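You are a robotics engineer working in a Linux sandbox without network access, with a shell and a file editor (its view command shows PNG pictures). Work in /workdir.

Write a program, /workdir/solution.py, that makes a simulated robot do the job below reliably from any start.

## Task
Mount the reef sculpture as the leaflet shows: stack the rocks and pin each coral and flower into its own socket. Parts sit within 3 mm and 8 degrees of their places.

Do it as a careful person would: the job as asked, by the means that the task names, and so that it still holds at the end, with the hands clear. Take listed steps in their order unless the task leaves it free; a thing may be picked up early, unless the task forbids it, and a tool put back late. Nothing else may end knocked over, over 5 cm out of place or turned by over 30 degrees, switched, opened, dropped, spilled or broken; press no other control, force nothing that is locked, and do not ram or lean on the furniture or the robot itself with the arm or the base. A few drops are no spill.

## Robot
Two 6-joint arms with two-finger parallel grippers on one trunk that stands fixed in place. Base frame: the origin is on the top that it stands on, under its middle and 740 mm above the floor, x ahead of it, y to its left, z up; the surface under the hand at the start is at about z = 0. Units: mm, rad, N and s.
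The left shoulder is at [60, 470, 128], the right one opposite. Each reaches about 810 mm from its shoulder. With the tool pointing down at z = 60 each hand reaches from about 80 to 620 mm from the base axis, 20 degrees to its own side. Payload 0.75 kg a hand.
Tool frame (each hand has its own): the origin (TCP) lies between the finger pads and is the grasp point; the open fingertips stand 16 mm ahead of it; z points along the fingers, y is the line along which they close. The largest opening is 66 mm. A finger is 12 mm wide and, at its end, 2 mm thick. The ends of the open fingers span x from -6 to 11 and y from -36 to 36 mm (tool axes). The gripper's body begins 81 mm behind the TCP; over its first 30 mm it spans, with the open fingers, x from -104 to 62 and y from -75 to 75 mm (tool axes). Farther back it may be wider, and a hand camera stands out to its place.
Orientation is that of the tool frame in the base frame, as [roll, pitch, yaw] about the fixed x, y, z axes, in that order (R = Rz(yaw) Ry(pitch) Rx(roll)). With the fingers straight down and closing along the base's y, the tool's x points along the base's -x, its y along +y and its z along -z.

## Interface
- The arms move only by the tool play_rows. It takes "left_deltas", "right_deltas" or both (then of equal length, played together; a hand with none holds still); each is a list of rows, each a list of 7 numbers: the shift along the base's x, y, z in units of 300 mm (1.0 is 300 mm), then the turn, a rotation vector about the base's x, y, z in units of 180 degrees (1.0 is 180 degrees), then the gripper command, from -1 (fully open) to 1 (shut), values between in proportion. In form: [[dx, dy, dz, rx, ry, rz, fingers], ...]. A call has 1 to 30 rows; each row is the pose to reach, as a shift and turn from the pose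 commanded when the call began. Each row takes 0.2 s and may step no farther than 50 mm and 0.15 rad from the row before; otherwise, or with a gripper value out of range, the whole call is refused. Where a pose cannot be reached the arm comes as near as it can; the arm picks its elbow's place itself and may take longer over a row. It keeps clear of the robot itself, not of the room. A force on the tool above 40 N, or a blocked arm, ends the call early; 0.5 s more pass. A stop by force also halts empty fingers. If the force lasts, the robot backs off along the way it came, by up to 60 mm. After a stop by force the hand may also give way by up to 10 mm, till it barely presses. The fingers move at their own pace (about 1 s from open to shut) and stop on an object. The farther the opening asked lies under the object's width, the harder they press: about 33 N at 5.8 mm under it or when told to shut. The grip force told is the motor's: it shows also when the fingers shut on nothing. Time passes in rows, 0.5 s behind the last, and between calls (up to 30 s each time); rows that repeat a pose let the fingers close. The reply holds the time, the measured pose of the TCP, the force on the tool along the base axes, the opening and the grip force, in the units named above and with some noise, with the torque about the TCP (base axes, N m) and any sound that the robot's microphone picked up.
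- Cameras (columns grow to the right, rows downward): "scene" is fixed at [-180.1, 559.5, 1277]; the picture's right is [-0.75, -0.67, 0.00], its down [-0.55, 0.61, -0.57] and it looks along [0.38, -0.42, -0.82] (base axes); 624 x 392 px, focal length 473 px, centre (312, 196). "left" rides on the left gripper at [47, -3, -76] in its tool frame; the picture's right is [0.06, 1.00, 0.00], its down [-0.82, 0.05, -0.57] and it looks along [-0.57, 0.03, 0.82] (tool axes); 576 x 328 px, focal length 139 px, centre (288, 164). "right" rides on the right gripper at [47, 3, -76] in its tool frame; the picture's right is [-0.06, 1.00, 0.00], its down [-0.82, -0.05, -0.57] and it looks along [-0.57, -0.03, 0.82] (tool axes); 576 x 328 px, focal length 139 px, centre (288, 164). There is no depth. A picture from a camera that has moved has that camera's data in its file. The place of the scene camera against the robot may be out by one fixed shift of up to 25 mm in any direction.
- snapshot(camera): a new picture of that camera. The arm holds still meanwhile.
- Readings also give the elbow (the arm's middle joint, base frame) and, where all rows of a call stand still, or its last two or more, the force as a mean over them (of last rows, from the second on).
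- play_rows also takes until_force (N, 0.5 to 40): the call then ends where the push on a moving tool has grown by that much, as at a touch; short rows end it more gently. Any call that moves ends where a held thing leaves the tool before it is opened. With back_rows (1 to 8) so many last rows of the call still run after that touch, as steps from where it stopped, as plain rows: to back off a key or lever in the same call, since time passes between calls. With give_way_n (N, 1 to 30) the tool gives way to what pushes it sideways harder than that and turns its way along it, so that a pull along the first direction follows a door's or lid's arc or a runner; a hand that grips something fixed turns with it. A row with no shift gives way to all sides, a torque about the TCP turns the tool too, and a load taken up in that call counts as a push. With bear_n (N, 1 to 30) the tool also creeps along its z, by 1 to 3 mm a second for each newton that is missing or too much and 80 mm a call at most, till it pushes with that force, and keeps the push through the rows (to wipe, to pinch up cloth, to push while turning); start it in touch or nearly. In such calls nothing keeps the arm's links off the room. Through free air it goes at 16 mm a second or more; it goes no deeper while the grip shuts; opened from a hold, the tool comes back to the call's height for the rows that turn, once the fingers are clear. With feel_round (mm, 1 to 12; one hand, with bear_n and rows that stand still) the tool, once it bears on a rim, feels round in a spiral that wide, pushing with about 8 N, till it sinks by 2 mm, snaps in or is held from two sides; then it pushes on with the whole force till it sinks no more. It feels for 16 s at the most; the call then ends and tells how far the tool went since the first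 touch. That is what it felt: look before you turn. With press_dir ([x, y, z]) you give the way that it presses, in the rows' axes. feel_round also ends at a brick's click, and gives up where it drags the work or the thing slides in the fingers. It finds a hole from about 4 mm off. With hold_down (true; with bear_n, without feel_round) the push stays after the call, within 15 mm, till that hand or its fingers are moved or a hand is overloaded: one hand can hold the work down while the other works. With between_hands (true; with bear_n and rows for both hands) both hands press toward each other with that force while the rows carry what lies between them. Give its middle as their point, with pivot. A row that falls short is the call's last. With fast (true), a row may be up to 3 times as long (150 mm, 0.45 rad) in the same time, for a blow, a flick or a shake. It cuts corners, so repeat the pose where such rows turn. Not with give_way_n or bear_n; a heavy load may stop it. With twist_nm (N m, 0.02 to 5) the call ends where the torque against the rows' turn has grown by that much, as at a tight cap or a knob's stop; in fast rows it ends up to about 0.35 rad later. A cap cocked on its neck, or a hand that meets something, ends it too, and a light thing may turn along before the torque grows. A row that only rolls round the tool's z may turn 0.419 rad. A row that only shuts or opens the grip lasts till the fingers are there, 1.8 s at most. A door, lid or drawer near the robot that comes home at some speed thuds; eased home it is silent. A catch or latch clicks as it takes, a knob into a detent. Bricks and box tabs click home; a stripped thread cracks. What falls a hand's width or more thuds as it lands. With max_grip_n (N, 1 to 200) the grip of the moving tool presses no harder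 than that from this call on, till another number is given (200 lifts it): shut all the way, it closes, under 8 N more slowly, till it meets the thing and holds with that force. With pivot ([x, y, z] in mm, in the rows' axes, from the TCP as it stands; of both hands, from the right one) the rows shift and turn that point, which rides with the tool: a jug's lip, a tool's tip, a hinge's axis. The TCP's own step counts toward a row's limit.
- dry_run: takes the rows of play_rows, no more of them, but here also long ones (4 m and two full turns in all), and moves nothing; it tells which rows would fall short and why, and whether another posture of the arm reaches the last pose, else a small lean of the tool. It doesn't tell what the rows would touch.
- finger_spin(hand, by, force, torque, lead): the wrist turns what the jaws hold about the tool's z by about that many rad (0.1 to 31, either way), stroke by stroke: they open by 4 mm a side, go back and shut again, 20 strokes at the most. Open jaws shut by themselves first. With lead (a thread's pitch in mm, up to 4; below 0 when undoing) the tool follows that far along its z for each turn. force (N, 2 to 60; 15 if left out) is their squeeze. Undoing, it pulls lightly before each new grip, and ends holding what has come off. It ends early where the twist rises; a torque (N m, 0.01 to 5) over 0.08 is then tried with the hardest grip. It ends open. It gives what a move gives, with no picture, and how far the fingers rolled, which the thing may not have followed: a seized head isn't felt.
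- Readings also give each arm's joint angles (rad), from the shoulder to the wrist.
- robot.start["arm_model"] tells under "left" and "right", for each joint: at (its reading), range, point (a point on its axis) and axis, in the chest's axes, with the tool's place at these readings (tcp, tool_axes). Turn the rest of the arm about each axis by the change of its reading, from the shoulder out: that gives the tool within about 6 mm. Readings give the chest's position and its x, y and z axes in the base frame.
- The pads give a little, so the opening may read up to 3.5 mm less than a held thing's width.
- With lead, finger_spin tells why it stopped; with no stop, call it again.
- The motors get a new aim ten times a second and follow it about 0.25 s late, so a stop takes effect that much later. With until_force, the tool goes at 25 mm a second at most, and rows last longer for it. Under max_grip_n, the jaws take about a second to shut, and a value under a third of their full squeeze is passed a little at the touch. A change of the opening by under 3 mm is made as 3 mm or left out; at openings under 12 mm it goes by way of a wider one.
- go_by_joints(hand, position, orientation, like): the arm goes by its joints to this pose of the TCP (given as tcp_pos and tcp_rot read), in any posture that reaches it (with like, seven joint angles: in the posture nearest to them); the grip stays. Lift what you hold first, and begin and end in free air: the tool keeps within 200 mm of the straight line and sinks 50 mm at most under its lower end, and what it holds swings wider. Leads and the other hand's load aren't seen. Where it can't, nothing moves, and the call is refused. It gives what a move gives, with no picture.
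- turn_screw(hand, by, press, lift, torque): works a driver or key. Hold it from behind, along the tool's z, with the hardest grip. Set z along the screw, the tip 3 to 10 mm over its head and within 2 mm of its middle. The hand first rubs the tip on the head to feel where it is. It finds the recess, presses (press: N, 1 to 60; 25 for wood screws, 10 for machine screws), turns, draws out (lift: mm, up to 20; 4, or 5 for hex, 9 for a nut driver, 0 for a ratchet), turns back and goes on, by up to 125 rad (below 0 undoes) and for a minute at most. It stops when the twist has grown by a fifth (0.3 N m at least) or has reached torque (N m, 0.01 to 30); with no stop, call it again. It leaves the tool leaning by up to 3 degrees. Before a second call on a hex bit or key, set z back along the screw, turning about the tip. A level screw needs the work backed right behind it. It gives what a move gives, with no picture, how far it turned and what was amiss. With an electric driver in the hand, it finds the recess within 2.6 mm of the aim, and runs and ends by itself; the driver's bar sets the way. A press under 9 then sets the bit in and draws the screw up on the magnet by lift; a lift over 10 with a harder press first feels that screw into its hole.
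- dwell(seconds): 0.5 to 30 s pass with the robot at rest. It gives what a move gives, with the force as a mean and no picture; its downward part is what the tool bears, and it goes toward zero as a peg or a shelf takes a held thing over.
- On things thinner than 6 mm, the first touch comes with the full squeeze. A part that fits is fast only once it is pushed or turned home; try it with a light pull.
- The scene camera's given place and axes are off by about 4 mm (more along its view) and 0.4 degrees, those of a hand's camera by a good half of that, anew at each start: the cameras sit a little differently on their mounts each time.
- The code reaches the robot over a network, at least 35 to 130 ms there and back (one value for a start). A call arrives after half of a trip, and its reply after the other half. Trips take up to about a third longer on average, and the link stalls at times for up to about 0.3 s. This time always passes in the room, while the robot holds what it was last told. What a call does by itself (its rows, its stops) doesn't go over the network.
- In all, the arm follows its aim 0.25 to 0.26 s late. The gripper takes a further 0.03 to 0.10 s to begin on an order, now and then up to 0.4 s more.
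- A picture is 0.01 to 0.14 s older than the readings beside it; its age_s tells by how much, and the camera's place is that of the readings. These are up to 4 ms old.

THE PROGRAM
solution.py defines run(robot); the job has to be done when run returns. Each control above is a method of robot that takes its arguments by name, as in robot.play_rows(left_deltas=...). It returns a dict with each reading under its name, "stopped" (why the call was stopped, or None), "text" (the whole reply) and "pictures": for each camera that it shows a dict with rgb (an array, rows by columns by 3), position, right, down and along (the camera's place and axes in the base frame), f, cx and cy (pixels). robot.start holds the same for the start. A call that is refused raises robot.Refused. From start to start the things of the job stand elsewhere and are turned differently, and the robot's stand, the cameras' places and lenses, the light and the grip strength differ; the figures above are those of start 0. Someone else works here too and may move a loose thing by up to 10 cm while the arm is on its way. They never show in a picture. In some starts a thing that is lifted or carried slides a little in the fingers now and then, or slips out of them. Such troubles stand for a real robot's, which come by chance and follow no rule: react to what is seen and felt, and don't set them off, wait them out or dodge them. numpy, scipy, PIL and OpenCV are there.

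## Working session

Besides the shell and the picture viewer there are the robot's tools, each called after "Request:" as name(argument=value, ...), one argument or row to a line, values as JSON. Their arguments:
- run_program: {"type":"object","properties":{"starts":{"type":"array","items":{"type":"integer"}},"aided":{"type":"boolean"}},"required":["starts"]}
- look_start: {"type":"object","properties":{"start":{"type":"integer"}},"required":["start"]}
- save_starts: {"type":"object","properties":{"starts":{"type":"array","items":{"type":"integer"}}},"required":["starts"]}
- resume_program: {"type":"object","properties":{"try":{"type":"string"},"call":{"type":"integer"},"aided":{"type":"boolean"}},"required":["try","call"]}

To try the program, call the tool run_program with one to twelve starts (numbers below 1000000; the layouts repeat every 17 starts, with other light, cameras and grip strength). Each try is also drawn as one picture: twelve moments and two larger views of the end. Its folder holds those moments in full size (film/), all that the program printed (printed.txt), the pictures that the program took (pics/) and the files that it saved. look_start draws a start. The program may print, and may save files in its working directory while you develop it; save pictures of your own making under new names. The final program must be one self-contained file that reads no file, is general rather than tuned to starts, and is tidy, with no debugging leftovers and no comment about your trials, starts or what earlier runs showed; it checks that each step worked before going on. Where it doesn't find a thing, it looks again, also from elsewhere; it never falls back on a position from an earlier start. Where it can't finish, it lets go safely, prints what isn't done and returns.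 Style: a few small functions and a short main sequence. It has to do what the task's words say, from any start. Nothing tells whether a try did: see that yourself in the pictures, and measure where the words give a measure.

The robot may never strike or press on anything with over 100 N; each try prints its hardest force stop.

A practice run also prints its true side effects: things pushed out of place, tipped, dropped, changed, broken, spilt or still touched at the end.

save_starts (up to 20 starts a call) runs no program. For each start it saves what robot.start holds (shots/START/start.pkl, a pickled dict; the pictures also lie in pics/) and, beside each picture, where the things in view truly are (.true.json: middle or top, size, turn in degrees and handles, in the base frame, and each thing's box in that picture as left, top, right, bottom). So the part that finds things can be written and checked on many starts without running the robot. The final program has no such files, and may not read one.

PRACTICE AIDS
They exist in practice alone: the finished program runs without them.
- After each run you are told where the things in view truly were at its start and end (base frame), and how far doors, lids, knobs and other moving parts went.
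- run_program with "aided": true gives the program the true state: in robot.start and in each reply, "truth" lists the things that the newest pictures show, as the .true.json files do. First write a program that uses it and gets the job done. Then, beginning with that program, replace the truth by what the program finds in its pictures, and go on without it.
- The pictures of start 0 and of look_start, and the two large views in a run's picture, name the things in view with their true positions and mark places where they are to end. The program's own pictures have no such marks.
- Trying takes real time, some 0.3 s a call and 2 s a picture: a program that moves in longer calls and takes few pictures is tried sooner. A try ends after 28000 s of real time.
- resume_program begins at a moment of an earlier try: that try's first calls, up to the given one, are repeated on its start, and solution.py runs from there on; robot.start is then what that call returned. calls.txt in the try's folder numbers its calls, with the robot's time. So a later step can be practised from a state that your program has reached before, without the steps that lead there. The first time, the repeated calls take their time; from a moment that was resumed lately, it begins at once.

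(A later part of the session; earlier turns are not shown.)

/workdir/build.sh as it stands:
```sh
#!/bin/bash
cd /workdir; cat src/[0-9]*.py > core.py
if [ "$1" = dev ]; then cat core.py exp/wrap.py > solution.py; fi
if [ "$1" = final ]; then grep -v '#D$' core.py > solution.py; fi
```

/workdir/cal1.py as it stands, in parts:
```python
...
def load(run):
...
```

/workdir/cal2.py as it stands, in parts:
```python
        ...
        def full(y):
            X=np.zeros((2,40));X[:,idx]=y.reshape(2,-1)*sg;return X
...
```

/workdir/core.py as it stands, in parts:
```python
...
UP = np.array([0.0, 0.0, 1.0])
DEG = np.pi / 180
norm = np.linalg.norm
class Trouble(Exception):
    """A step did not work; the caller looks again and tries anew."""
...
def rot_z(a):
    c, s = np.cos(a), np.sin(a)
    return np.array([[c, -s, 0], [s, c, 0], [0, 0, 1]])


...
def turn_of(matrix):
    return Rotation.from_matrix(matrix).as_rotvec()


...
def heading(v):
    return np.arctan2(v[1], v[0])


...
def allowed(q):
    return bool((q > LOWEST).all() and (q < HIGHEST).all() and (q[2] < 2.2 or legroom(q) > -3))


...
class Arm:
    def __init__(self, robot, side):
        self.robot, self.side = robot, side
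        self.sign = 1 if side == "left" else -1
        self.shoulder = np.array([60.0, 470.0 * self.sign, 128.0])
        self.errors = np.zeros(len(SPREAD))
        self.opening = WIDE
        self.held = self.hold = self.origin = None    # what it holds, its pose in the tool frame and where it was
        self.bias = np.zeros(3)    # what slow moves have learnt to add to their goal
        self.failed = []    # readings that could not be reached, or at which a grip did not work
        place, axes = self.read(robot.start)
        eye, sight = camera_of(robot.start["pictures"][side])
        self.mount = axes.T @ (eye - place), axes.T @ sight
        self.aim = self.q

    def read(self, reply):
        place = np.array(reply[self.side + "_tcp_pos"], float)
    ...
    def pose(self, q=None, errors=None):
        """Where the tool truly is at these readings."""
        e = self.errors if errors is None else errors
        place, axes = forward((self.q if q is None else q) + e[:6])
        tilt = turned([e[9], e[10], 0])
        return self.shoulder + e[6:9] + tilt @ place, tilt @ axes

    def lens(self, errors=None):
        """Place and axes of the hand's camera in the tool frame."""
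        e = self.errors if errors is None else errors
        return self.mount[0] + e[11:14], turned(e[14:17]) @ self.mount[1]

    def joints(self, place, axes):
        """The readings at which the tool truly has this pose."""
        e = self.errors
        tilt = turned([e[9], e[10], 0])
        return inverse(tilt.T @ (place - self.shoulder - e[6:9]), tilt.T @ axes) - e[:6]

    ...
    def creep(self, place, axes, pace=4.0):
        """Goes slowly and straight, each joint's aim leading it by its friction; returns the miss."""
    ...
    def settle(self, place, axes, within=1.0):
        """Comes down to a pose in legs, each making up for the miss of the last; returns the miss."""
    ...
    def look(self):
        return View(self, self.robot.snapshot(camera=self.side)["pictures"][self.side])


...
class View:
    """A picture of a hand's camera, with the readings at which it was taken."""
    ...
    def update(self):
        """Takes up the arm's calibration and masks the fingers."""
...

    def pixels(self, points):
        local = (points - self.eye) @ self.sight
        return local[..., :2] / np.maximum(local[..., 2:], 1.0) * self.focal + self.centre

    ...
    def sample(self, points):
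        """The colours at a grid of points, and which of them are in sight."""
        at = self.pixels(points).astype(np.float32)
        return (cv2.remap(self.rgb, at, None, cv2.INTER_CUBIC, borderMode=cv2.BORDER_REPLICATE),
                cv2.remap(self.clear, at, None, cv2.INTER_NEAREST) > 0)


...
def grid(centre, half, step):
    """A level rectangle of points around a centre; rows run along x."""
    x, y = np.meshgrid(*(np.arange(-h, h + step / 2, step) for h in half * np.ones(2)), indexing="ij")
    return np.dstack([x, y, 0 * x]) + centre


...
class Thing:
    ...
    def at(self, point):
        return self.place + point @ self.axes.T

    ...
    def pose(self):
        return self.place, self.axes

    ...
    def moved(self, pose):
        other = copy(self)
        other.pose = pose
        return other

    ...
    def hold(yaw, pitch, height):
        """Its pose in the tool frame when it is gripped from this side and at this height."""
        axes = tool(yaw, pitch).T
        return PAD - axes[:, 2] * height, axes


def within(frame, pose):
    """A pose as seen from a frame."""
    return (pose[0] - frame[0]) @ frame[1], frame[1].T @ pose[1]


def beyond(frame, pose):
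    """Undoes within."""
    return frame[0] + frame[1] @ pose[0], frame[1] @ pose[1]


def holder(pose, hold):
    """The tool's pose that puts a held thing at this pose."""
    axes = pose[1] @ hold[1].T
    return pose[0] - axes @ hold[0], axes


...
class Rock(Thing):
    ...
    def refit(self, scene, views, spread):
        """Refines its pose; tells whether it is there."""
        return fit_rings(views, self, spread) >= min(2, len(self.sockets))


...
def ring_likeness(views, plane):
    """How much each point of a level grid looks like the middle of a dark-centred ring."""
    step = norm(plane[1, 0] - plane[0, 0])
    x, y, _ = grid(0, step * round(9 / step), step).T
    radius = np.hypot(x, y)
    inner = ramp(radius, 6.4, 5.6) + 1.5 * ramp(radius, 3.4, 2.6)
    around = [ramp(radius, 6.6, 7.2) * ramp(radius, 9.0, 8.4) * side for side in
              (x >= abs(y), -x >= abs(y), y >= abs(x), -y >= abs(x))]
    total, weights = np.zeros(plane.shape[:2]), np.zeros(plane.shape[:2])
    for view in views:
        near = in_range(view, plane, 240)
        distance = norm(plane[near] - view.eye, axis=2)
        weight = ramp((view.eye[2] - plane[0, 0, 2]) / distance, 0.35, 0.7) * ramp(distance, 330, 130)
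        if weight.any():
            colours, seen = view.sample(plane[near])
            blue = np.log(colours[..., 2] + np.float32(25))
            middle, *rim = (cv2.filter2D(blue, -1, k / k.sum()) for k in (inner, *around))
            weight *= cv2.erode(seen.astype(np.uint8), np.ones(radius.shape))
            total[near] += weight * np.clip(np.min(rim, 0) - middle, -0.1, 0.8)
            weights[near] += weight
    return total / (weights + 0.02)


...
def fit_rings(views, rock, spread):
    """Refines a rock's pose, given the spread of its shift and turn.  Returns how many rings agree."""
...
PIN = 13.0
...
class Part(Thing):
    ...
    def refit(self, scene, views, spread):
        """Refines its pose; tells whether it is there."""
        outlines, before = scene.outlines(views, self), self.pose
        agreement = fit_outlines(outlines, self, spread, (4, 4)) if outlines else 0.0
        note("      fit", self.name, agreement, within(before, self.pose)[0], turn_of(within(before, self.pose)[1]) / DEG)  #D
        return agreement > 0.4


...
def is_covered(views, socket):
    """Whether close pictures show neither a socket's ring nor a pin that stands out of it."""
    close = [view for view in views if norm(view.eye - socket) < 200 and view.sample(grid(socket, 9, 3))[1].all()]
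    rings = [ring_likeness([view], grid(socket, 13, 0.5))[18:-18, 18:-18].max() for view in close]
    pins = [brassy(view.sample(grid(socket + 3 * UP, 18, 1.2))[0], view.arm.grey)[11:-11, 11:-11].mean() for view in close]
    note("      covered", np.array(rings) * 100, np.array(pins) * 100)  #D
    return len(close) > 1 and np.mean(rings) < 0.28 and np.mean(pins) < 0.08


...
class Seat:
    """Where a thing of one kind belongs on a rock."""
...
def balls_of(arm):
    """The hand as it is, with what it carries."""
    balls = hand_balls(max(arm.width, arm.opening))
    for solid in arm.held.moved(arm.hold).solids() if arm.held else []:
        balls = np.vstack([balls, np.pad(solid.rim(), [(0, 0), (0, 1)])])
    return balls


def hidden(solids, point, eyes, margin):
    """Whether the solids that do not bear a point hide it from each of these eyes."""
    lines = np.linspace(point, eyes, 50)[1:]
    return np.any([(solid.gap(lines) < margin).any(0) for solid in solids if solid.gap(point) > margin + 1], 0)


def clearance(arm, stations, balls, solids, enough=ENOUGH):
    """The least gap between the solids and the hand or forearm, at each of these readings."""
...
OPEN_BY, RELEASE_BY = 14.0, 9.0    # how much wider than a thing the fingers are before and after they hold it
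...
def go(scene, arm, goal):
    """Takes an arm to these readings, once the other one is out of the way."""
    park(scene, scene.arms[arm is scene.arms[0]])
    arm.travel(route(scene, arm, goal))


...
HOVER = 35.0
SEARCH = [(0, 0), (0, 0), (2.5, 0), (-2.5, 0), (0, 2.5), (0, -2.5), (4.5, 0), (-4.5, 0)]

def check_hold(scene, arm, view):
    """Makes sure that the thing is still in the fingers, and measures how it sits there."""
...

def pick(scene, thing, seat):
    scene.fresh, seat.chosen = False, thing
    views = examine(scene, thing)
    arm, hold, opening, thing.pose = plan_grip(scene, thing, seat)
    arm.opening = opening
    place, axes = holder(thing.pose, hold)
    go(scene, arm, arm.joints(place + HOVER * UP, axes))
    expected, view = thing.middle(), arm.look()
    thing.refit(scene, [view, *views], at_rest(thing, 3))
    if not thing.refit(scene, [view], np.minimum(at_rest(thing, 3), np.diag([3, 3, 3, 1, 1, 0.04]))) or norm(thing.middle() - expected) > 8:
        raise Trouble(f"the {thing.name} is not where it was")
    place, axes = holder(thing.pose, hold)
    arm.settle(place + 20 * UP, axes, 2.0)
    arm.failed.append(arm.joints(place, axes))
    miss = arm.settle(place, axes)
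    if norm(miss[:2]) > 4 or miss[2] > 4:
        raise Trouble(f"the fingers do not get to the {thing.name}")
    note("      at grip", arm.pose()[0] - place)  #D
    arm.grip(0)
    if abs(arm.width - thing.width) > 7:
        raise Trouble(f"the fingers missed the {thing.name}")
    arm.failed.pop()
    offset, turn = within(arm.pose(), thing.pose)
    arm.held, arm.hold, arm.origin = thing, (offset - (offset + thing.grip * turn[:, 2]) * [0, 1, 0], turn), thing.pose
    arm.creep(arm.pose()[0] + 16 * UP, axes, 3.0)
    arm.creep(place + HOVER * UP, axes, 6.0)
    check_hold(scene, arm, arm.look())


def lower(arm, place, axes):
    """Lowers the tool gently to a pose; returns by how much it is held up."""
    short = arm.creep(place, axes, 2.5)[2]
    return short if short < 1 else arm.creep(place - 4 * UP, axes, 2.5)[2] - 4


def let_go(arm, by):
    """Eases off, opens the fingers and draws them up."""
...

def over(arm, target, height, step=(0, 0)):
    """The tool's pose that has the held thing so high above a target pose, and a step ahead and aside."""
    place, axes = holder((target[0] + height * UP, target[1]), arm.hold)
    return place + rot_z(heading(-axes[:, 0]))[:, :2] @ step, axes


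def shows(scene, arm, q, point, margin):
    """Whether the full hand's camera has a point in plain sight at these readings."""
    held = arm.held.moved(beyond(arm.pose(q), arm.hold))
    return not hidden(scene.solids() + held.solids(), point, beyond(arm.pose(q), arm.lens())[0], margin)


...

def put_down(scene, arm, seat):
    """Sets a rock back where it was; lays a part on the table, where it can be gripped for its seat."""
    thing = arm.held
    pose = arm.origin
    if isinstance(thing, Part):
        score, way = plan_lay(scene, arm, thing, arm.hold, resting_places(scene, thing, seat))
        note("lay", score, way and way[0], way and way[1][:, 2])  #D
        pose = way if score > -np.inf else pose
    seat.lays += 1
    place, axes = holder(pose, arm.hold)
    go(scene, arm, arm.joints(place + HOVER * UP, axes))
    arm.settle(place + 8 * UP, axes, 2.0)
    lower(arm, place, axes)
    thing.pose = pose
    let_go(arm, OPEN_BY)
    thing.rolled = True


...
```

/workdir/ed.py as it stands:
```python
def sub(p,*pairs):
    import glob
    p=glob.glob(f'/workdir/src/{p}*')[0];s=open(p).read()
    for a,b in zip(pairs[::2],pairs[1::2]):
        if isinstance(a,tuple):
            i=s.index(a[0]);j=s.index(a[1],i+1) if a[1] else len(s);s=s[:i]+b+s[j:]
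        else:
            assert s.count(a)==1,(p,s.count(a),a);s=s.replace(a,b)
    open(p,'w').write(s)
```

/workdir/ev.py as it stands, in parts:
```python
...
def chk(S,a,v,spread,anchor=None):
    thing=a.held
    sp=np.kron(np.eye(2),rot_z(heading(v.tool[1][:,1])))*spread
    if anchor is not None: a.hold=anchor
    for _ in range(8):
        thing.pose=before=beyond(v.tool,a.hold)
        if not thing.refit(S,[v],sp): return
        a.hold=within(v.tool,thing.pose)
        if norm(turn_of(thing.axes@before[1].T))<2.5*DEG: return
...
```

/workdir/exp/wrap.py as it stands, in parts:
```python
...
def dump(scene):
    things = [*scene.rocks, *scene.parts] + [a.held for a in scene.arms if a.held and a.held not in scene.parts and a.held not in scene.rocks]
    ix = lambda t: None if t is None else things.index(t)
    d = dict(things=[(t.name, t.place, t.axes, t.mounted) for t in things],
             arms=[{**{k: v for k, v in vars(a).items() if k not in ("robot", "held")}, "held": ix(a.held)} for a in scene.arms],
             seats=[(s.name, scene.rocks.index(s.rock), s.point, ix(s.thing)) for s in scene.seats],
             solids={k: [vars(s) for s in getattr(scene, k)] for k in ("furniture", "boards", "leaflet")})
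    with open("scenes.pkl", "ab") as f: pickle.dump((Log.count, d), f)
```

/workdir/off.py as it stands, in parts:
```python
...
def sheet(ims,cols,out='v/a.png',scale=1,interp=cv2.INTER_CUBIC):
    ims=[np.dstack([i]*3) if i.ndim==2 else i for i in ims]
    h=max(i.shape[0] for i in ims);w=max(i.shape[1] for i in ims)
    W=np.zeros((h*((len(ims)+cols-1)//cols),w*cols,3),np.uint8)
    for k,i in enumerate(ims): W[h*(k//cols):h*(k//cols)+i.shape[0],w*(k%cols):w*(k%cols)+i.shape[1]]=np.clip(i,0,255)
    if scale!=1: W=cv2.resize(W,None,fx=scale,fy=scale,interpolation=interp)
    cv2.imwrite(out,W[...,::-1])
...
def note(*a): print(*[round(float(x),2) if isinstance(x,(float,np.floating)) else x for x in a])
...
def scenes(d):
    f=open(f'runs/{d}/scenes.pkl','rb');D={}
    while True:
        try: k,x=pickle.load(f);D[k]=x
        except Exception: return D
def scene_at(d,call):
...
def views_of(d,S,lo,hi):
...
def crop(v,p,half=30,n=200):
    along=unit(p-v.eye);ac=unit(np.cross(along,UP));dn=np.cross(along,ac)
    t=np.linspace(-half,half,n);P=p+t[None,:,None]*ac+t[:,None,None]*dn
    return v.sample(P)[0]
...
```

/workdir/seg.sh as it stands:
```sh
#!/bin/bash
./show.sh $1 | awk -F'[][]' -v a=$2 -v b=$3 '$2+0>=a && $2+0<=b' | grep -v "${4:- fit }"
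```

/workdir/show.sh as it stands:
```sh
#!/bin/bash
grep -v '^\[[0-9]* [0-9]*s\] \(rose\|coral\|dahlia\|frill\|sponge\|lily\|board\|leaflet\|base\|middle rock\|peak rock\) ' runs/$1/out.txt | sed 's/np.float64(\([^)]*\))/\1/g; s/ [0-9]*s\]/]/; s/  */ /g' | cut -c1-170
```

```bash
cd /workdir; export OMP_NUM_THREADS=1 OPENBLAS_NUM_THREADS=1; ./seg.sh 022_start17 100 200 | head -40; python3 - <<'E'
from off import *
ims=[]
for d,lo,hi in (('022_start17',112,121),('022_start24',112,124),('022_start20',112,124)):
    S=scene_at(d,hi-3);V=views_of(d,S,lo,hi);print(list(V))
    for k in list(V)[-2:]:
        v=V[k];im=v.rgb.copy();im[v.clear==0]=im[v.clear==0]*0.6
        for p in v.pixels(S.base.at(S.base.sockets)): cv2.circle(im,tuple(int(x) for x in p),2,(255,0,0),-1)
        ims.append(im)
sheet(ims,2)
E
```

```text
[100] ===== middle rock base [ 0. 0. 32.8]
[107] examined middle rock True [454.8 247.3 53.3] 0 -152
[107] grip middle rock left score 9.63 pick 7.44 hold 20.0 38.0
[114] at grip [0.6 0.6 0.6]
[118] hold not seen
[118] seat plan 7.37 (0.0, 0.0)
[120] hold not seen
[120] seat 0 [0. 0. 0.]
[121] hold not seen
[121] seat 0 [0. 0. 0.]
[121] TROUBLE the place of the middle rock is not where it was
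[172] seat plan 7.37 (0.0, 0.0)
[175] hold not seen
[175] seat 1 [-3.8 -0.3 0.1]
[180] hold not seen
[180] seat 1 [-1.8 0.3 0. ]
[183] over (0, 0) [ 0.2 -0.1 15.2]
[187] in [ 1.7 -0. 0.7]
[196] seated middle rock True [-0.4 0.3 0.5] [0.4 0.2 0.7]
[196] ===== peak rock middle rock [ 0. 0. 37.]
[118, 120, 121]
[121, 123, 124]
[119, 121, 124]
```

View /workdir/v/a.png

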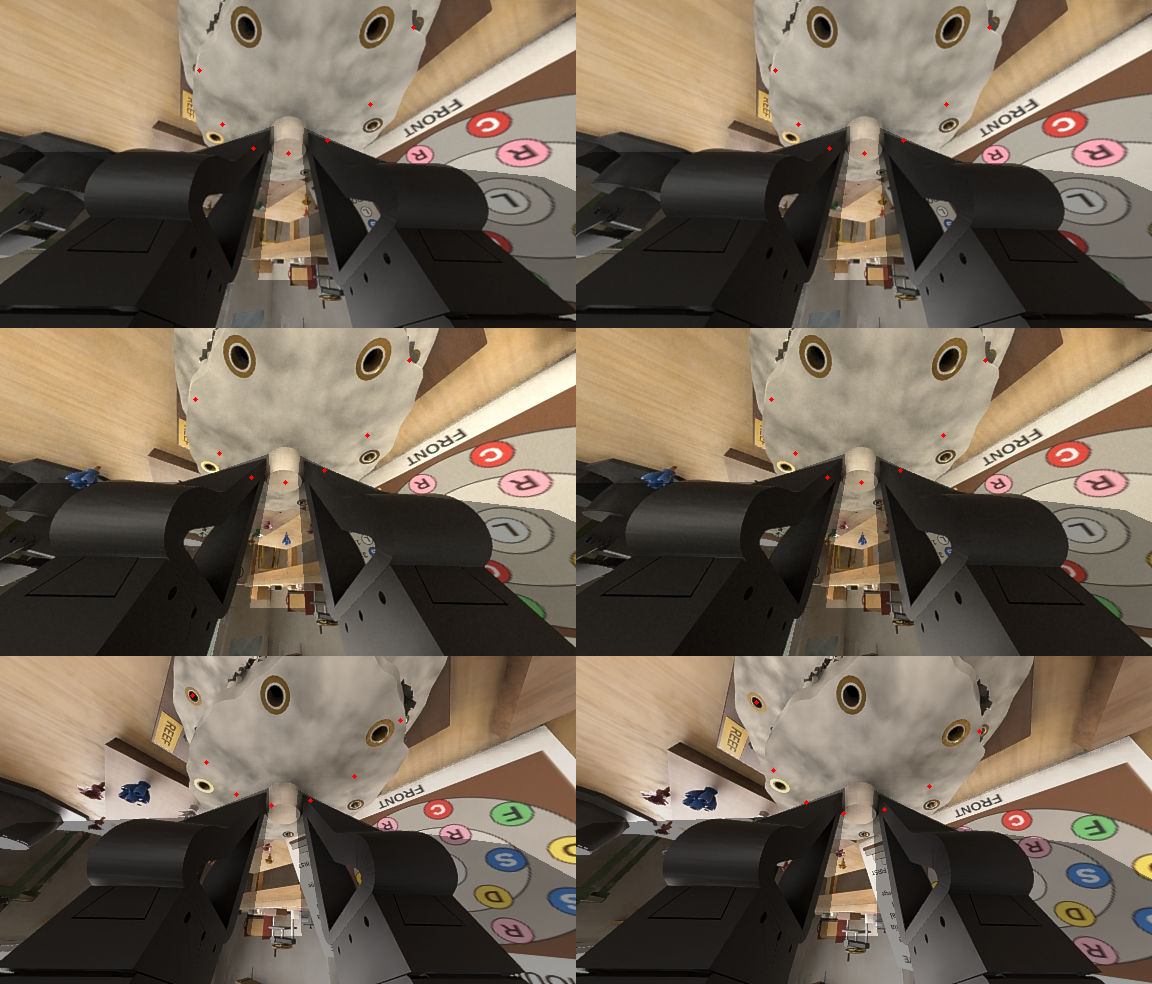

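```bash
cd /workdir; export OMP_NUM_THREADS=1 OPENBLAS_NUM_THREADS=1; grep -a "covered" runs/022_start*/out.txt | sed 's/runs\///; s/out.txt//' | cut -c1-150; ./seg.sh 022_start27 985 1075 | cut -c1-150| head -40; ./seg.sh 022_start26 850 1200 | tail -32 | cut -c1-150
```

```text
022_start17/:[855 1294s]       covered [-9.8  3.3 -3.3] [0. 0. 0.]
022_start17/:[918 1434s]       covered [ 6.4 -9.8 10.4  0.   0.  -9.6  0.   0.   0.   3.8 -2.3 -3.8] [0. 0. 0. 0. 0. 0. 0. 0. 0. 0. 0. 0.]
022_start19/:[887 1375s]       covered [-9.8  0.7  9.9] [0. 0. 0.]
022_start19/:[944 1493s]       covered [ 6.2 -8.4  0.   5.5  0.   0.  21.7 12.1  6.3 -5.3] [0. 0. 0. 0. 0. 0. 0. 0. 0. 0.]
022_start20/:[812 1256s]       covered [11.9 15.3  1.4] [0. 0. 0.]
022_start20/:[852 1321s]       covered [17.8  7.4  0.   0.   0.  -5.1 -0.4  0.  12.8  0. ] [0.  0.  0.  0.  0.  0.3 0.  0.  0.  0. ]
022_start21/:[800 1239s]       covered [ 5.5 15.7  1.5] [0. 0. 0.]
022_start21/:[844 1310s]       covered [23.   4.9  0.   0.   0.   0.   0.  -7.2 11.5 13.8  0.   0. ] [0. 0. 0. 0. 0. 0. 0. 0. 0. 0. 0. 0.]
022_start22/:[815 1259s]       covered [11.6 13.2 16.7] [0.  0.  0.9]
022_start22/:[865 1350s]       covered [16.8  4.5  0.   0.   0.   0.   0.   0.   0.  -9.5 -0.1] [0.  0.  0.  0.  0.  0.  1.8 0.  0.  0.  0. ]
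022_start24/:[876 1392s]       covered [-9.8 -0.8 -3.5] [0. 0. 0.]
022_start24/:[929 1500s]       covered [ 1.4 -9.8 -1.1  0.   0.  -9.6  0.  -9.7 12.7  2.5  0.  -8.2] [0. 0. 0. 0. 0. 0. 0. 0. 0. 0. 0. 0.]
022_start25/:[802 1181s]       covered [-9.8 -1.5 -6.2] [0. 0. 0.]
022_start25/:[866 1324s]       covered [-4.7 -5.8  0.  14.   0.  17.6  0.   0.  -3.1  0.  -0.1  3.7  6.4 16.7  0.6] [0.  0.  0.  0.  0.  0.5 0.  0.  0
022_start26/:[873 1286s]       covered [-9.8  1.2 -1.9] [0. 0. 0.]
022_start26/:[930 1398s]       covered [ 2.7 -9.8 -8.5  0.   0.  -9.6  0.   0.   0.7  8.8 -5.9 -6.8 -7.1] [0. 0. 0. 0. 0. 0. 0. 0. 0. 0. 0. 0. 0.]
022_start27/:[1269 1916s]       covered [-9.8 -7.6  0.2] [0. 0. 0.]
022_start27/:[1321 2022s]       covered [-4.9 -3.2 -5.3  0.   0.  -9.6  0.   0.   7.1 -2.4] [0. 0. 0. 0. 0. 0. 0. 0. 0. 0.]
022_start30/:[831 1340s]       covered [12.9  5.8 -5.4] [0. 0. 0.]
022_start30/:[879 1415s]       covered [16.1  0.4  0.   0.   0.   0.   0.  -8.  -5.2  3.3 -7.7 -9.3  0. ] [0. 0. 0. 0. 0. 0. 0. 0. 0. 0. 0. 0. 0.]
022_start31/:[863 1336s]       covered [-9.8 -9.5 35.9] [0.  0.  0.8]
022_start31/:[915 1452s]       covered [-9.5 -9.4  0.   0.  -9.8 -8.2  0.   3.8 -9.4  0.1 -3.   0. ] [0. 0. 0. 0. 0. 0. 0. 0. 0. 0. 0. 0.]
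022_start32/:[855 1307s]       covered [-9.8 -9.4 10.4] [0. 0. 0.]
022_start32/:[911 1421s]       covered [-9.4 -9.2  0.   0.   0.   0.   5.1 -7.1] [0. 0. 0. 0. 0. 0. 0. 0.]
[988] examined sponge True [486.3 -62.2 15.8] 90 87
[988] grip sponge left score -19.73 pick -21.24 hold 60.0 39.0
[999] TROUBLE the fingers do not get to the sponge
[850] hold [ 0.2 -0.1 -0.3] [ 0.1 -0. -0.1] 37.8
[850] ring True [-0.2 0.6 0. ]
[852] over (0, 0) [ 0.3 -0.6 17.2]
[854] held up [ 0.2 0.9 13. ]
[859] hold [-0.6 -1. 0.1] [-0.1 2.1 0.1] 37.8
[859] ring True [-0.7 0.3 0. ]
[861] over (0, 0) [-0.4 -0.1 17.2]
[864] in [0.2 0.1 6. ]
[873] covered [-9.8 1.2 -1.9] [0. 0. 0.]
[930] seated rose True [-0.6 -0. 0.1]
[930] seated coral True [-0.1 -0.3 0.2]
[930] seated sponge True [-0.3 -0.3 -0.1]
[930] seated frill True [-0. -0.2 -0. ]
[930] seated dahlia True [ 0.6 -0.6 0.3]
[930] seated dahlia True [-0.1 -0.2 0.4]
[930] seated coral True [ 0.1 -0.4 0. ]
[930] seated sponge True [-0.5 -0.5 -0.1]
[930] seated frill True [-0.1 -0. -0.3]
[930] seated rose True [ 0.3 -0.3 0.8]
[930] seated frill True [-0.6 0.9 -0.4]
[930] seated rose True [-0.2 0.9 0.5]
[930] seated rose True [-0.1 -0.1 0.5]
[930] seated sponge True [-0.9 0.5 0.6]
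[930] seated coral True [ 0.5 -0. 0.2]
[930] seated dahlia True [-0.3 0.2 1.1]
[930] covered [ 2.7 -9.8 -8.5 0. 0. -9.6 0. 0. 0.7 8.8 -5.9 -6.8 -7.1] [0. 0. 0. 0. 0. 0. 0. 0. 0. 0. 0. 0. 0.]
```

```bash
cd /workdir; export OMP_NUM_THREADS=1 OPENBLAS_NUM_THREADS=1; ./seg.sh 022_start27 930 1180 | cut -c1-130| grep -v "hold \[\|ring \|  over" | head -60; python3 - <<'E'
from off import *
ims=[]
for d,lo,hi in (('022_start26',866,873),('022_start26',905,930),('022_start24',869,876)):
    S=scene_at(d,hi);V=views_of(d,S,lo,hi);print(list(V))
    for k in list(V)[-3:] if hi-lo<10 else list(V)[:3]:
        ims.append(crop(V[k],S.peak.place+12*UP,35,260))
sheet(ims,3)
E
```

```text
[931] seat plan 6.34 (0.6981317007977318, 0.0)
[939] over (0, 0) [-0.3 0.3 18.1]
[943] in [ 1.9 0.8 -1. ]
[947] seated dahlia True [ 1.1 -1.1 1.3]
[947] ===== rose middle rock [ 0. -64.1 -13. ]
[953] rose [(0.9, 0), (0.61, 90), (0.6, 58), (0.59, 90)]
[953] examined rose True [ 251. -557.9 0.5] 0 -47
[953] grip rose right score 9.26 pick 7.1 hold 30.0 46.0
[963] at grip [ 0.3 -0.1 -0.2]
[967] seat plan 5.09 (0.3490658503988659, 3.0)
[975] over (0, 0) [-0.3 0. 14.7]
[978] in [ 0.9 1.1 -0.1]
[982] seated rose True [-1.7 -0.1 -0.3]
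[982] ===== sponge middle rock [ 0. 64.1 -13. ]
[988] examined sponge True [486.3 -62.2 15.8] 90 87
[988] grip sponge left score -19.73 pick -21.24 hold 60.0 39.0
[999] TROUBLE the fingers do not get to the sponge
[1098] dropped
[1098] ===== sponge middle rock [ 0. 64.1 -13. ]
[1104] sponge [(0.85, 68), (0.84, 90), (0.78, 68), (0.76, 68)]
[1104] examined sponge True [496.6 -62.3 2.8] 68 97
[1104] grip sponge right score -19.05 pick -20.29 hold 100.0 39.0
[1113] at grip [ 0.5 -0.2 1.8]
[1117] seat plan -inf None
[1117] lay 6.12 [ 196.2 -148.1 3. ] [-0.5 0.8 0.4]
[1126] ===== sponge middle rock [ 0. 64.1 -13. ]
[1132] sponge [(0.82, 68), (0.77, 90), (0.71, 68), (0.71, 68)]
[1132] examined sponge True [ 199.2 -147.5 2.3] 68 121
[1132] grip sponge right score 9.01 pick 7.25 hold 30.0 46.0
[1141] at grip [-0.6 0.6 0.3]
[1145] seat plan 6.98 (1.0471975511965976, 0.0)
[1154] over (0, 0) [ 0.1 -0.5 18.3]
[1158] in [-0.1 2.5 -1.5]
[1162] seated sponge True [ 0.3 -1.4 -0.7]
[1162] ===== rose middle rock [-43.8 35.8 -13. ]
[1168] rose [(0.87, 0), (0.77, 180), (0.75, 90), (0.73, 90)]
[1168] examined rose True [ 321.8 -339.1 7. ] 0 35
[1168] grip rose right score 8.78 pick 6.94 hold 36.0 46.0
[1176] at grip [-0.5 -0.3 -0.5]
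[1180] seat plan 6.44 (0.17453292519943295, 0.0)
[869, 871, 873]
[906, 908, 911, 913, 916, 918, 920, 922, 924, 926, 928, 930]
[872, 874, 876]
```

View /workdir/v/a.png

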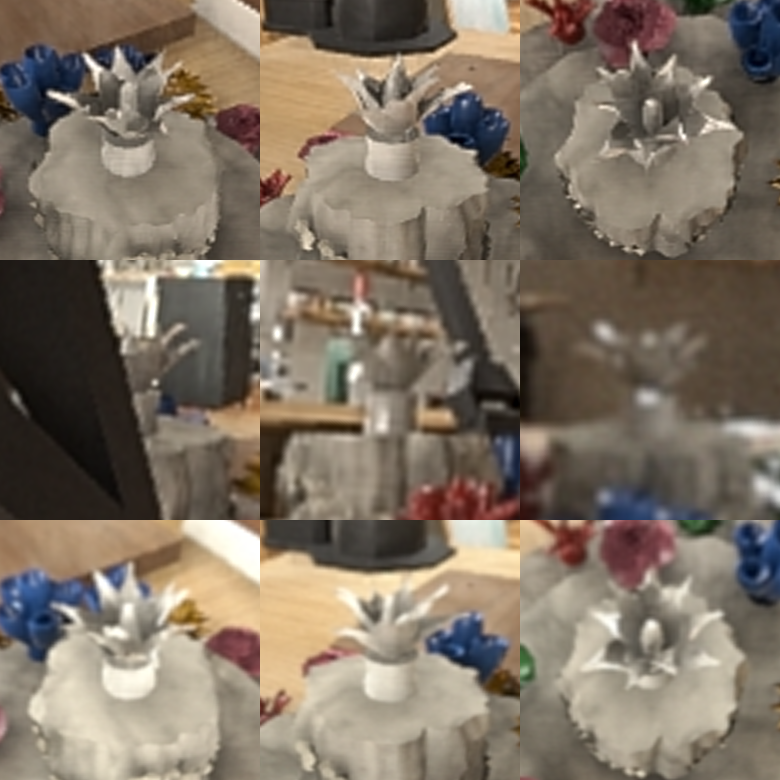

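```bash
cd /workdir; export OMP_NUM_THREADS=1 OPENBLAS_NUM_THREADS=1; python3 - <<'E'
from ed import sub
sub('35','cv2.erode(seen.astype(np.uint8), np.ones(radius.shape))','cv2.erode(seen.astype(np.uint8), (radius < 8).astype(np.uint8))')
sub('40',"""    return len(close) > 1 and np.mean(rings) < 0.28 and np.mean(pins) < 0.08""",
"""    return sum(rings) < 0.28 * np.count_nonzero(rings) and np.mean(pins) < 0.08""")
sub('10',"""        self.held = self.hold = self.origin = None    # what it holds, its pose in the tool frame and where it was
""","""        self.held = self.origin = None    # what it holds, and where that was
        self.hold = self.first_hold = None    # its pose in the tool frame, now and when it was taken
""")
sub('70',
"SEARCH = [(0, 0), (0, 0), (2.5, 0), (-2.5, 0), (0, 2.5), (0, -2.5), (4.5, 0), (-4.5, 0)]",
"""SEARCH = [(0, 0), (0, 0), (0, 0), (2.5, 0), (-2.5, 0), (0, 2.5), (0, -2.5), (4.5, 0), (-4.5, 0)]
SIDESTEPS = [(0, 0), (14, 0), (28, 0), (42, 0), (0, 28), (0, -28), (0, 56), (0, -56)]""",
("    for _ in range(8):\n        thing.pose = before","def pick"),
'''    hold = arm.first_hold
    for _ in range(8):
        thing.pose = before = beyond(view.tool, hold)
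        if not thing.refit(scene, [view], spread):
            note("      hold not seen")  #D
            return
        note("      hold", thing.place - before[0], turn_of(within(view.tool, thing.pose)[1] @ hold[1].T) / DEG, arm.width)  #D
        arm.hold = hold = within(view.tool, thing.pose)
        if norm(turn_of(thing.axes @ before[1].T)) < 2.5 * DEG:
            return


''',
"""    arm.held, arm.hold, arm.origin = thing, (offset - (offset + thing.grip * turn[:, 2]) * [0, 1, 0], turn), thing.pose
""","""    arm.held, arm.origin = thing, thing.pose
    arm.hold = arm.first_hold = offset - (offset + thing.grip * turn[:, 2]) * [0, 1, 0], turn
""",
("def over(arm","def put_down"),
'''def over(arm, seat, turn, height, step=(0, 0)):
    """The tool's pose that has the held thing so high above its seat, and a step ahead and aside."""
    place, axes = holder(beyond(seat.pose, (height * UP, rot_z(turn))), arm.hold)
    return place + rot_z(heading(-axes[:, 0]))[:, :2] @ step, axes


def marks(scene, arm, seat, q, margin):
    """The rings that tell where a seat is, as far as nothing hides them from the full hand at these readings."""
    rings = type(seat.rock).sockets if isinstance(arm.held, Rock) else [seat.point + PIN * UP]
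    solids = scene.solids() + arm.held.moved(beyond(arm.pose(q), arm.hold)).solids()
    return [ring for ring in rings if not hidden(solids, seat.rock.at(ring), beyond(arm.pose(q), arm.lens())[0], margin)]


def sighted(scene, arm, seat):
    """Measures the held thing and its seat in one picture; tells whether the seat shows."""
    view, before = arm.look(), seat.pose[0]
    check_hold(scene, arm, view)
    seat.rock.sockets = np.array(marks(scene, arm, seat, view.q, 3))
    rings = fit_rings([view], seat.rock, np.diag([2, 2, 0.1, 0.001, 0.001, 0.01]))
    note("      ring", len(seat.rock.sockets), rings, seat.pose[0] - before)  #D
    return rings > 0


def vantage(scene, arm, seat, turn):
    """The nearest readings from which a seat shows well past the held thing."""
    stations = [arm.joints(*over(arm, seat, turn, arm.held.entry + height, step)) for step in SIDESTEPS for height in (34, 55)]
    free = [q for q in stations if allowed(q) and clearance(arm, [q], balls_of(arm), scene.solids()) > 5]
    return max(stations[:1] + free, key=lambda q: min(len(marks(scene, arm, seat, q, 7)), 4))


def set_in(scene, arm, seat, turn, short):
    """Sights the seat past the held thing, feels the thing in and lets go.  Tells whether it went in at once."""
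    def aim(height):
        place, axes = over(arm, seat, turn, height, step)
        return place + amends, axes

    def lowered_to(height):
        return height + lower(arm, *aim(height))

    thing, seat, amends = arm.held, Seat(seat.name, copy(seat.rock), seat.point), np.zeros(3)
    go(scene, arm, vantage(scene, arm, seat, turn))
    seen = sighted(scene, arm, seat) or scene.fresh
    above = arm.joints(*over(arm, seat, turn, thing.entry + 34))
    if abs(above - arm.q).max() > 0.04:
        go(scene, arm, above)
    for tries, step in enumerate(SEARCH):
        if seen:
            arm.settle(*aim(thing.entry + 17), 2.0)
        if not (seen := sighted(scene, arm, seat) or seen):
            raise Trouble(f"the place of the {seat.name} is not where it was")
        arm.settle(*aim(thing.entry + 4))
        note("      over", step, arm.pose()[0] - aim(0)[0])  #D
        if lowered_to(thing.entry - 7) < thing.entry - 3 and lowered_to(short) < thing.entry - 5:
            note("      in", arm.pose()[0] - aim(short)[0])  #D
            thing.pose, off = beyond(seat.pose, (0 * UP, rot_z(turn))), arm.pose()[0] - aim(short)[0]
            let_go(arm, RELEASE_BY)
            return not tries and norm(off) < 3.5
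        # The height of the touch tells what one picture cannot: how far along the line of sight the seat is.
        miss, sight = arm.pose()[0] - aim(thing.entry)[0], seat.pose[0] - beyond(arm.pose(), arm.lens())[0]
        amends = np.clip(miss[2] + amends[2], -4, 4) * sight / sight[2] - miss * [0.6, 0.6, 0]
        note("      held up", miss, amends)  #D
        arm.look()  #D
        arm.bias = np.zeros(3)
        arm.creep(arm.pose()[0] + 28 * UP, aim(0)[1])
    raise Trouble(f"the {thing.name} does not go in")


''')
E
./build.sh dev; cat > ev4.py <<'E'
from off import *
import glob,core
core.note=lambda *a:0
for d in sorted(os.path.basename(p) for p in glob.glob('runs/022_start*')):
    D=scenes(d)
    for c in sorted(D)[:6]:
        S=scene_at(d,c);full=[a for a in S.arms if a.held]
        if full and isinstance(full[0].held,Rock):
            a=full[0];seat=S.seats[a.held is S.peak];V=views_of(d,S,c,c)
            if not V: continue
            v=V[c];a.first_hold=a.hold
            ok=copy(a.held).refit(S,[v],np.diag([1,1,4,.02,.02,.02]))
            q=vantage(S,a,seat,0.0);w=copy(v);w.q=q;w.update()
            M=marks(S,a,seat,q,3);n=sum(w.sample(grid(seat.rock.at(m),8,4))[1].all() for m in M)
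            q2=a.joints(*over(a,seat,0,a.held.entry+17));w.q=q2;w.update();M2=marks(S,a,seat,q2,3)
            print(d,c,a.held.name,ok,'off',((a.pose(q)[0]-over(a,seat,0,0)[0])@rot_z(heading(-a.pose(q)[1][:,0]))).round(),len(M),n,'| low',len(M2),sum(w.sample(grid(seat.rock.at(m),8,4))[1].all() for m in M2))
E
python3 ev4.py
```

```text
022_start17 118 middle rock False off [28.  0. 46.] 5 0 | low 3 0
022_start17 121 middle rock False off [28.  0. 46.] 5 0 | low 3 0
022_start17 172 middle rock False off [28.  0. 46.] 5 0 | low 3 0
022_start17 214 peak rock True off [ 0. -0. 52.] 4 2 | low 4 2
022_start19 119 middle rock False off [42.  0. 46.] 5 0 | low 3 0
022_start19 122 middle rock False off [42.  0. 46.] 5 0 | low 3 0
022_start19 173 middle rock False off [42.  0. 46.] 5 0 | low 3 0
022_start19 213 peak rock True off [ 0.  0. 52.] 4 2 | low 4 2
022_start20 119 middle rock True off [14.  0. 46.] 4 0 | low 4 1
022_start20 156 peak rock True off [-0. -0. 52.] 4 3 | low 4 3
022_start21 119 middle rock True off [14.  0. 46.] 4 1 | low 4 1
022_start21 155 peak rock True off [-0.  0. 52.] 4 3 | low 4 3
022_start22 119 middle rock True off [14. -0. 46.] 4 1 | low 4 1
022_start22 155 peak rock True off [ 0.  0. 52.] 4 3 | low 4 3
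022_start24 121 middle rock False off [28.  0. 46.] 5 0 | low 3 0
022_start24 124 middle rock False off [28.  0. 46.] 5 0 | low 3 0
022_start24 175 middle rock False off [28.  0. 46.] 5 0 | low 3 0
022_start24 216 peak rock True off [-0. -0. 52.] 4 2 | low 4 2
022_start25 119 middle rock True off [14.  0. 46.] 4 0 | low 4 1
022_start25 157 peak rock True off [-0. -0. 52.] 4 2 | low 4 2
022_start26 119 middle rock False off [28.  0. 46.] 5 0 | low 3 0
022_start26 154 peak rock True off [ 0.  0. 52.] 4 2 | low 4 2
022_start27 121 middle rock True off [28.  0. 46.] 5 0 | low 3 0
022_start27 170 peak rock True off [ 0. -0. 52.] 4 2 | low 4 2
022_start30 119 middle rock True off [14.  0. 46.] 4 1 | low 4 1
022_start30 159 peak rock True off [-0.  0. 52.] 4 3 | low 4 3
022_start31 119 middle rock False off [42. -0. 46.] 5 0 | low 3 0
022_start31 157 peak rock True off [ 0. -0. 52.] 4 2 | low 4 2
022_start32 121 middle rock True off [28.  0. 46.] 5 1 | low 3 0
022_start32 161 peak rock True off [ 0.  0. 52.] 4 2 | low 4 2
```

```bash
cd /workdir; export OMP_NUM_THREADS=1 OPENBLAS_NUM_THREADS=1; python3 - <<'E'
from ed import sub
sub('35','(radius < 8)','(radius < 6.5)')
sub('10','''        return View(self, self.robot.snapshot(camera=self.side)["pictures"][self.side])''',
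'''        self.view = View(self, self.robot.snapshot(camera=self.side)["pictures"][self.side])
        return self.view''',
'''        self.aim = self.q

    def read''','''        self.aim, self.view = self.q, None

    def read''')
sub('20','''    def pixels(self''','''    def imagined(self, q):
        """The same camera at other readings."""
        other = copy(self)
        other.q = q
        other.update()
        return other

    def pixels(self''')
sub('70',("def marks(","def sighted"),'''def marks(scene, arm, seat, view, margin):
    """The rings that tell where a seat is, as far as they show past the held thing."""
    rings = type(seat.rock).sockets if isinstance(arm.held, Rock) else [seat.point + PIN * UP]
    solids = scene.solids() + arm.held.moved(beyond(view.tool, arm.hold)).solids()
    return [ring for ring in rings if view.sample(grid(seat.rock.at(ring), margin, margin))[1].all()
            and not hidden(solids, seat.rock.at(ring), view.eye, margin)]


''',"marks(scene, arm, seat, view.q, 3)","marks(scene, arm, seat, view, 3)",
"min(len(marks(scene, arm, seat, q, 7)), 4)","min(len(marks(scene, arm, seat, arm.view.imagined(q), 7)), 3)",
"(0, 56), (0, -56)]","(0, 56), (0, -56), (-56, 0), (-84, 0)]")
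s=open('exp/wrap.py').read().replace('("robot", "held")','("robot", "held", "view")');open('exp/wrap.py','w').write(s)
E
./build.sh dev; cat > ev4.py <<'E'
from off import *
import glob,core
core.note=lambda *a:0
for d in sorted(os.path.basename(p) for p in glob.glob('runs/022_start*')):
    D=scenes(d);done=set()
    for c in sorted(D)[:6]:
        S=scene_at(d,c);full=[a for a in S.arms if a.held]
        if full and isinstance(full[0].held,Rock) and full[0].held.name not in done:
            a=full[0];seat=S.seats[a.held is S.peak];V=views_of(d,S,c,c)
            if not V: continue
            done.add(a.held.name)
            a.view=v=V[c];a.first_hold=a.hold;r=copy(a.held);r.pose=b=beyond(v.tool,a.hold)
            ok=fit_rings([v],r,np.diag([1,1,4,.02,.02,.02]))
            q=vantage(S,a,seat,0.0);M=marks(S,a,seat,v.imagined(q),3)
            q2=a.joints(*over(a,seat,0,a.held.entry+17));M2=marks(S,a,seat,v.imagined(q2),3)
            print(d,c,a.held.name,ok,r.place-b[0],turn_of(r.axes@b[1].T)/DEG,'off',((a.pose(q)[0]-over(a,seat,0,0)[0])@rot_z(heading(-a.pose(q)[1][:,0]))).round(),len(M),'| low',len(M2))
E
python3 ev4.py
```

```text
022_start17 118 middle rock 2 [-1.04  0.71 -0.56] [ 0.03 -0.04 -0.54] off [ 0. 28. 46.] 1 | low 0
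022_start17 214 peak rock 1 [-0.06 -0.04 -0.  ] [0. 0. 0.] off [ 1. 56. 73.] 3 | low 4
022_start19 119 middle rock 1 [ 0.05 -0.    0.86] [ 0.05 -0.05 -0.05] off [ 0. 28. 46.] 1 | low 0
022_start19 213 peak rock 1 [ 0.02  0.01 -0.  ] [0. 0. 0.] off [ 0. 56. 73.] 3 | low 2
022_start20 119 middle rock 5 [0.06 0.2  0.45] [-0.82 -1.01 -0.22] off [-0. 56. 46.] 2 | low 1
022_start20 156 peak rock 1 [0.04 0.04 0.  ] [0. 0. 0.] off [-0. -0. 52.] 4 | low 4
022_start21 119 middle rock 4 [-0.15 -0.07  0.13] [ 0.26 -0.09  0.11] off [-0. 56. 46.] 2 | low 1
022_start21 155 peak rock 1 [-0.06 -0.07 -0.01] [0. 0. 0.] off [-0.  0. 52.] 4 | low 4
022_start22 119 middle rock 3 [0.05 0.02 0.25] [-0.21 -0.49  0.01] off [ 0. 56. 46.] 2 | low 1
022_start22 155 peak rock 1 [-0.   -0.    0.01] [0. 0. 0.] off [ 0.  0. 52.] 3 | low 3
022_start24 121 middle rock 3 [-0.86  0.23 -0.18] [ 0.46 -0.53 -0.84] off [-0. 28. 46.] 1 | low 0
022_start24 216 peak rock 1 [ 0.03  0.02 -0.03] [0. 0. 0.] off [-0. 56. 73.] 3 | low 2
022_start25 119 middle rock 5 [0.04 0.16 0.29] [-0.64 -0.68 -0.18] off [ 0. 56. 46.] 2 | low 1
022_start25 157 peak rock 1 [ 0.04  0.03 -0.02] [0. 0. 0.] off [-0. 56. 73.] 3 | low 4
022_start26 119 middle rock 3 [ 0.01  0.03 -0.13] [-0.03 -0.56 -0.06] off [ 0. 28. 46.] 1 | low 0
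022_start26 154 peak rock 1 [-0.03 -0.01 -0.  ] [0. 0. 0.] off [ 0. 56. 73.] 3 | low 4
022_start27 121 middle rock 4 [-0.83 -0.23  0.11] [ 0.2  -0.41 -0.09] off [ 0. 56. 46.] 2 | low 0
022_start27 170 peak rock 1 [-0.06 -0.04  0.  ] [0. 0. 0.] off [ 0. 56. 73.] 3 | low 3
022_start30 119 middle rock 4 [-0.16  0.14  0.05] [-0.12  0.05  0.07] off [ 0. 56. 46.] 2 | low 1
022_start30 159 peak rock 1 [-0.03 -0.04  0.01] [0. 0. 0.] off [-0.  0. 52.] 3 | low 4
022_start31 119 middle rock 2 [-0.4   0.62 -0.35] [ 0.32 -0.33 -0.46] off [-0. 56. 46.] 2 | low 0
022_start31 157 peak rock 1 [0.06 0.04 0.  ] [0. 0. 0.] off [ 0. 56. 73.] 3 | low 4
022_start32 121 middle rock 4 [-0.33 -0.57 -0.25] [ 0.07 -0.56 -0.17] off [-0. 56. 46.] 2 | low 0
022_start32 161 peak rock 1 [-0.04 -0.02  0.  ] [0. 0. 0.] off [ 0. 56. 73.] 3 | low 4
```

```bash
cd /workdir; export OMP_NUM_THREADS=1 OPENBLAS_NUM_THREADS=1; python3 - <<'E'
from ed import sub
sub('70',"(0, 56), (0, -56), (-56, 0), (-84, 0)]","(0, 56), (0, -56), (0, 84), (0, -84)]")
E
./build.sh dev; cat > ev5.py <<'E'
from off import *
import glob,core
core.note=lambda *a:0
X=[];n=0;nm=0;van=[]
for f in sorted(glob.glob('v/ep_022*.pkl')):
    for e in pickle.load(open(f,'rb')):
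        S,a,V,seat0=e['S'],e['arm'],e['V'],e['seat'];a.first_hold=e['hold0'];got=[]
        for v in V[1:]:
            seat=Seat(seat0.name,copy(seat0.rock),seat0.point);a.look=lambda:v;a.width=v.width
            n+=1
            if sighted(S,a,seat): got.append(seat.pose[0]-seat0.pose[0]);X.append(got[-1])
            if len(seat.rock.sockets): nm+=1
        if not got: print('none',e['run'],e['call'],seat0.name)
        elif len(got)>1 and norm(got[0]-got[-1])>1.5: print('differ',e['run'],e['call'],seat0.name,got)
X=np.array(X);print(n,nm,len(X),X.mean(0),X.std(0),abs(X).max(0))
E
python3 ev5.py
```

```text
408 390 390 [-0.03 -0.08  0.  ] [0.48 0.44 0.  ] [1.84 2.31 0.01]
```

```bash
cd /workdir; python3 - <<'E'
from ed import sub
sub('90',"PATIENCE = 10 ","PATIENCE = 25 ")
E
./build.sh dev; python3 -m pyflakes solution.py 2>&1 | head; cp -r src old/src_023
```

```text
python3.13: No module named pyflakes
```

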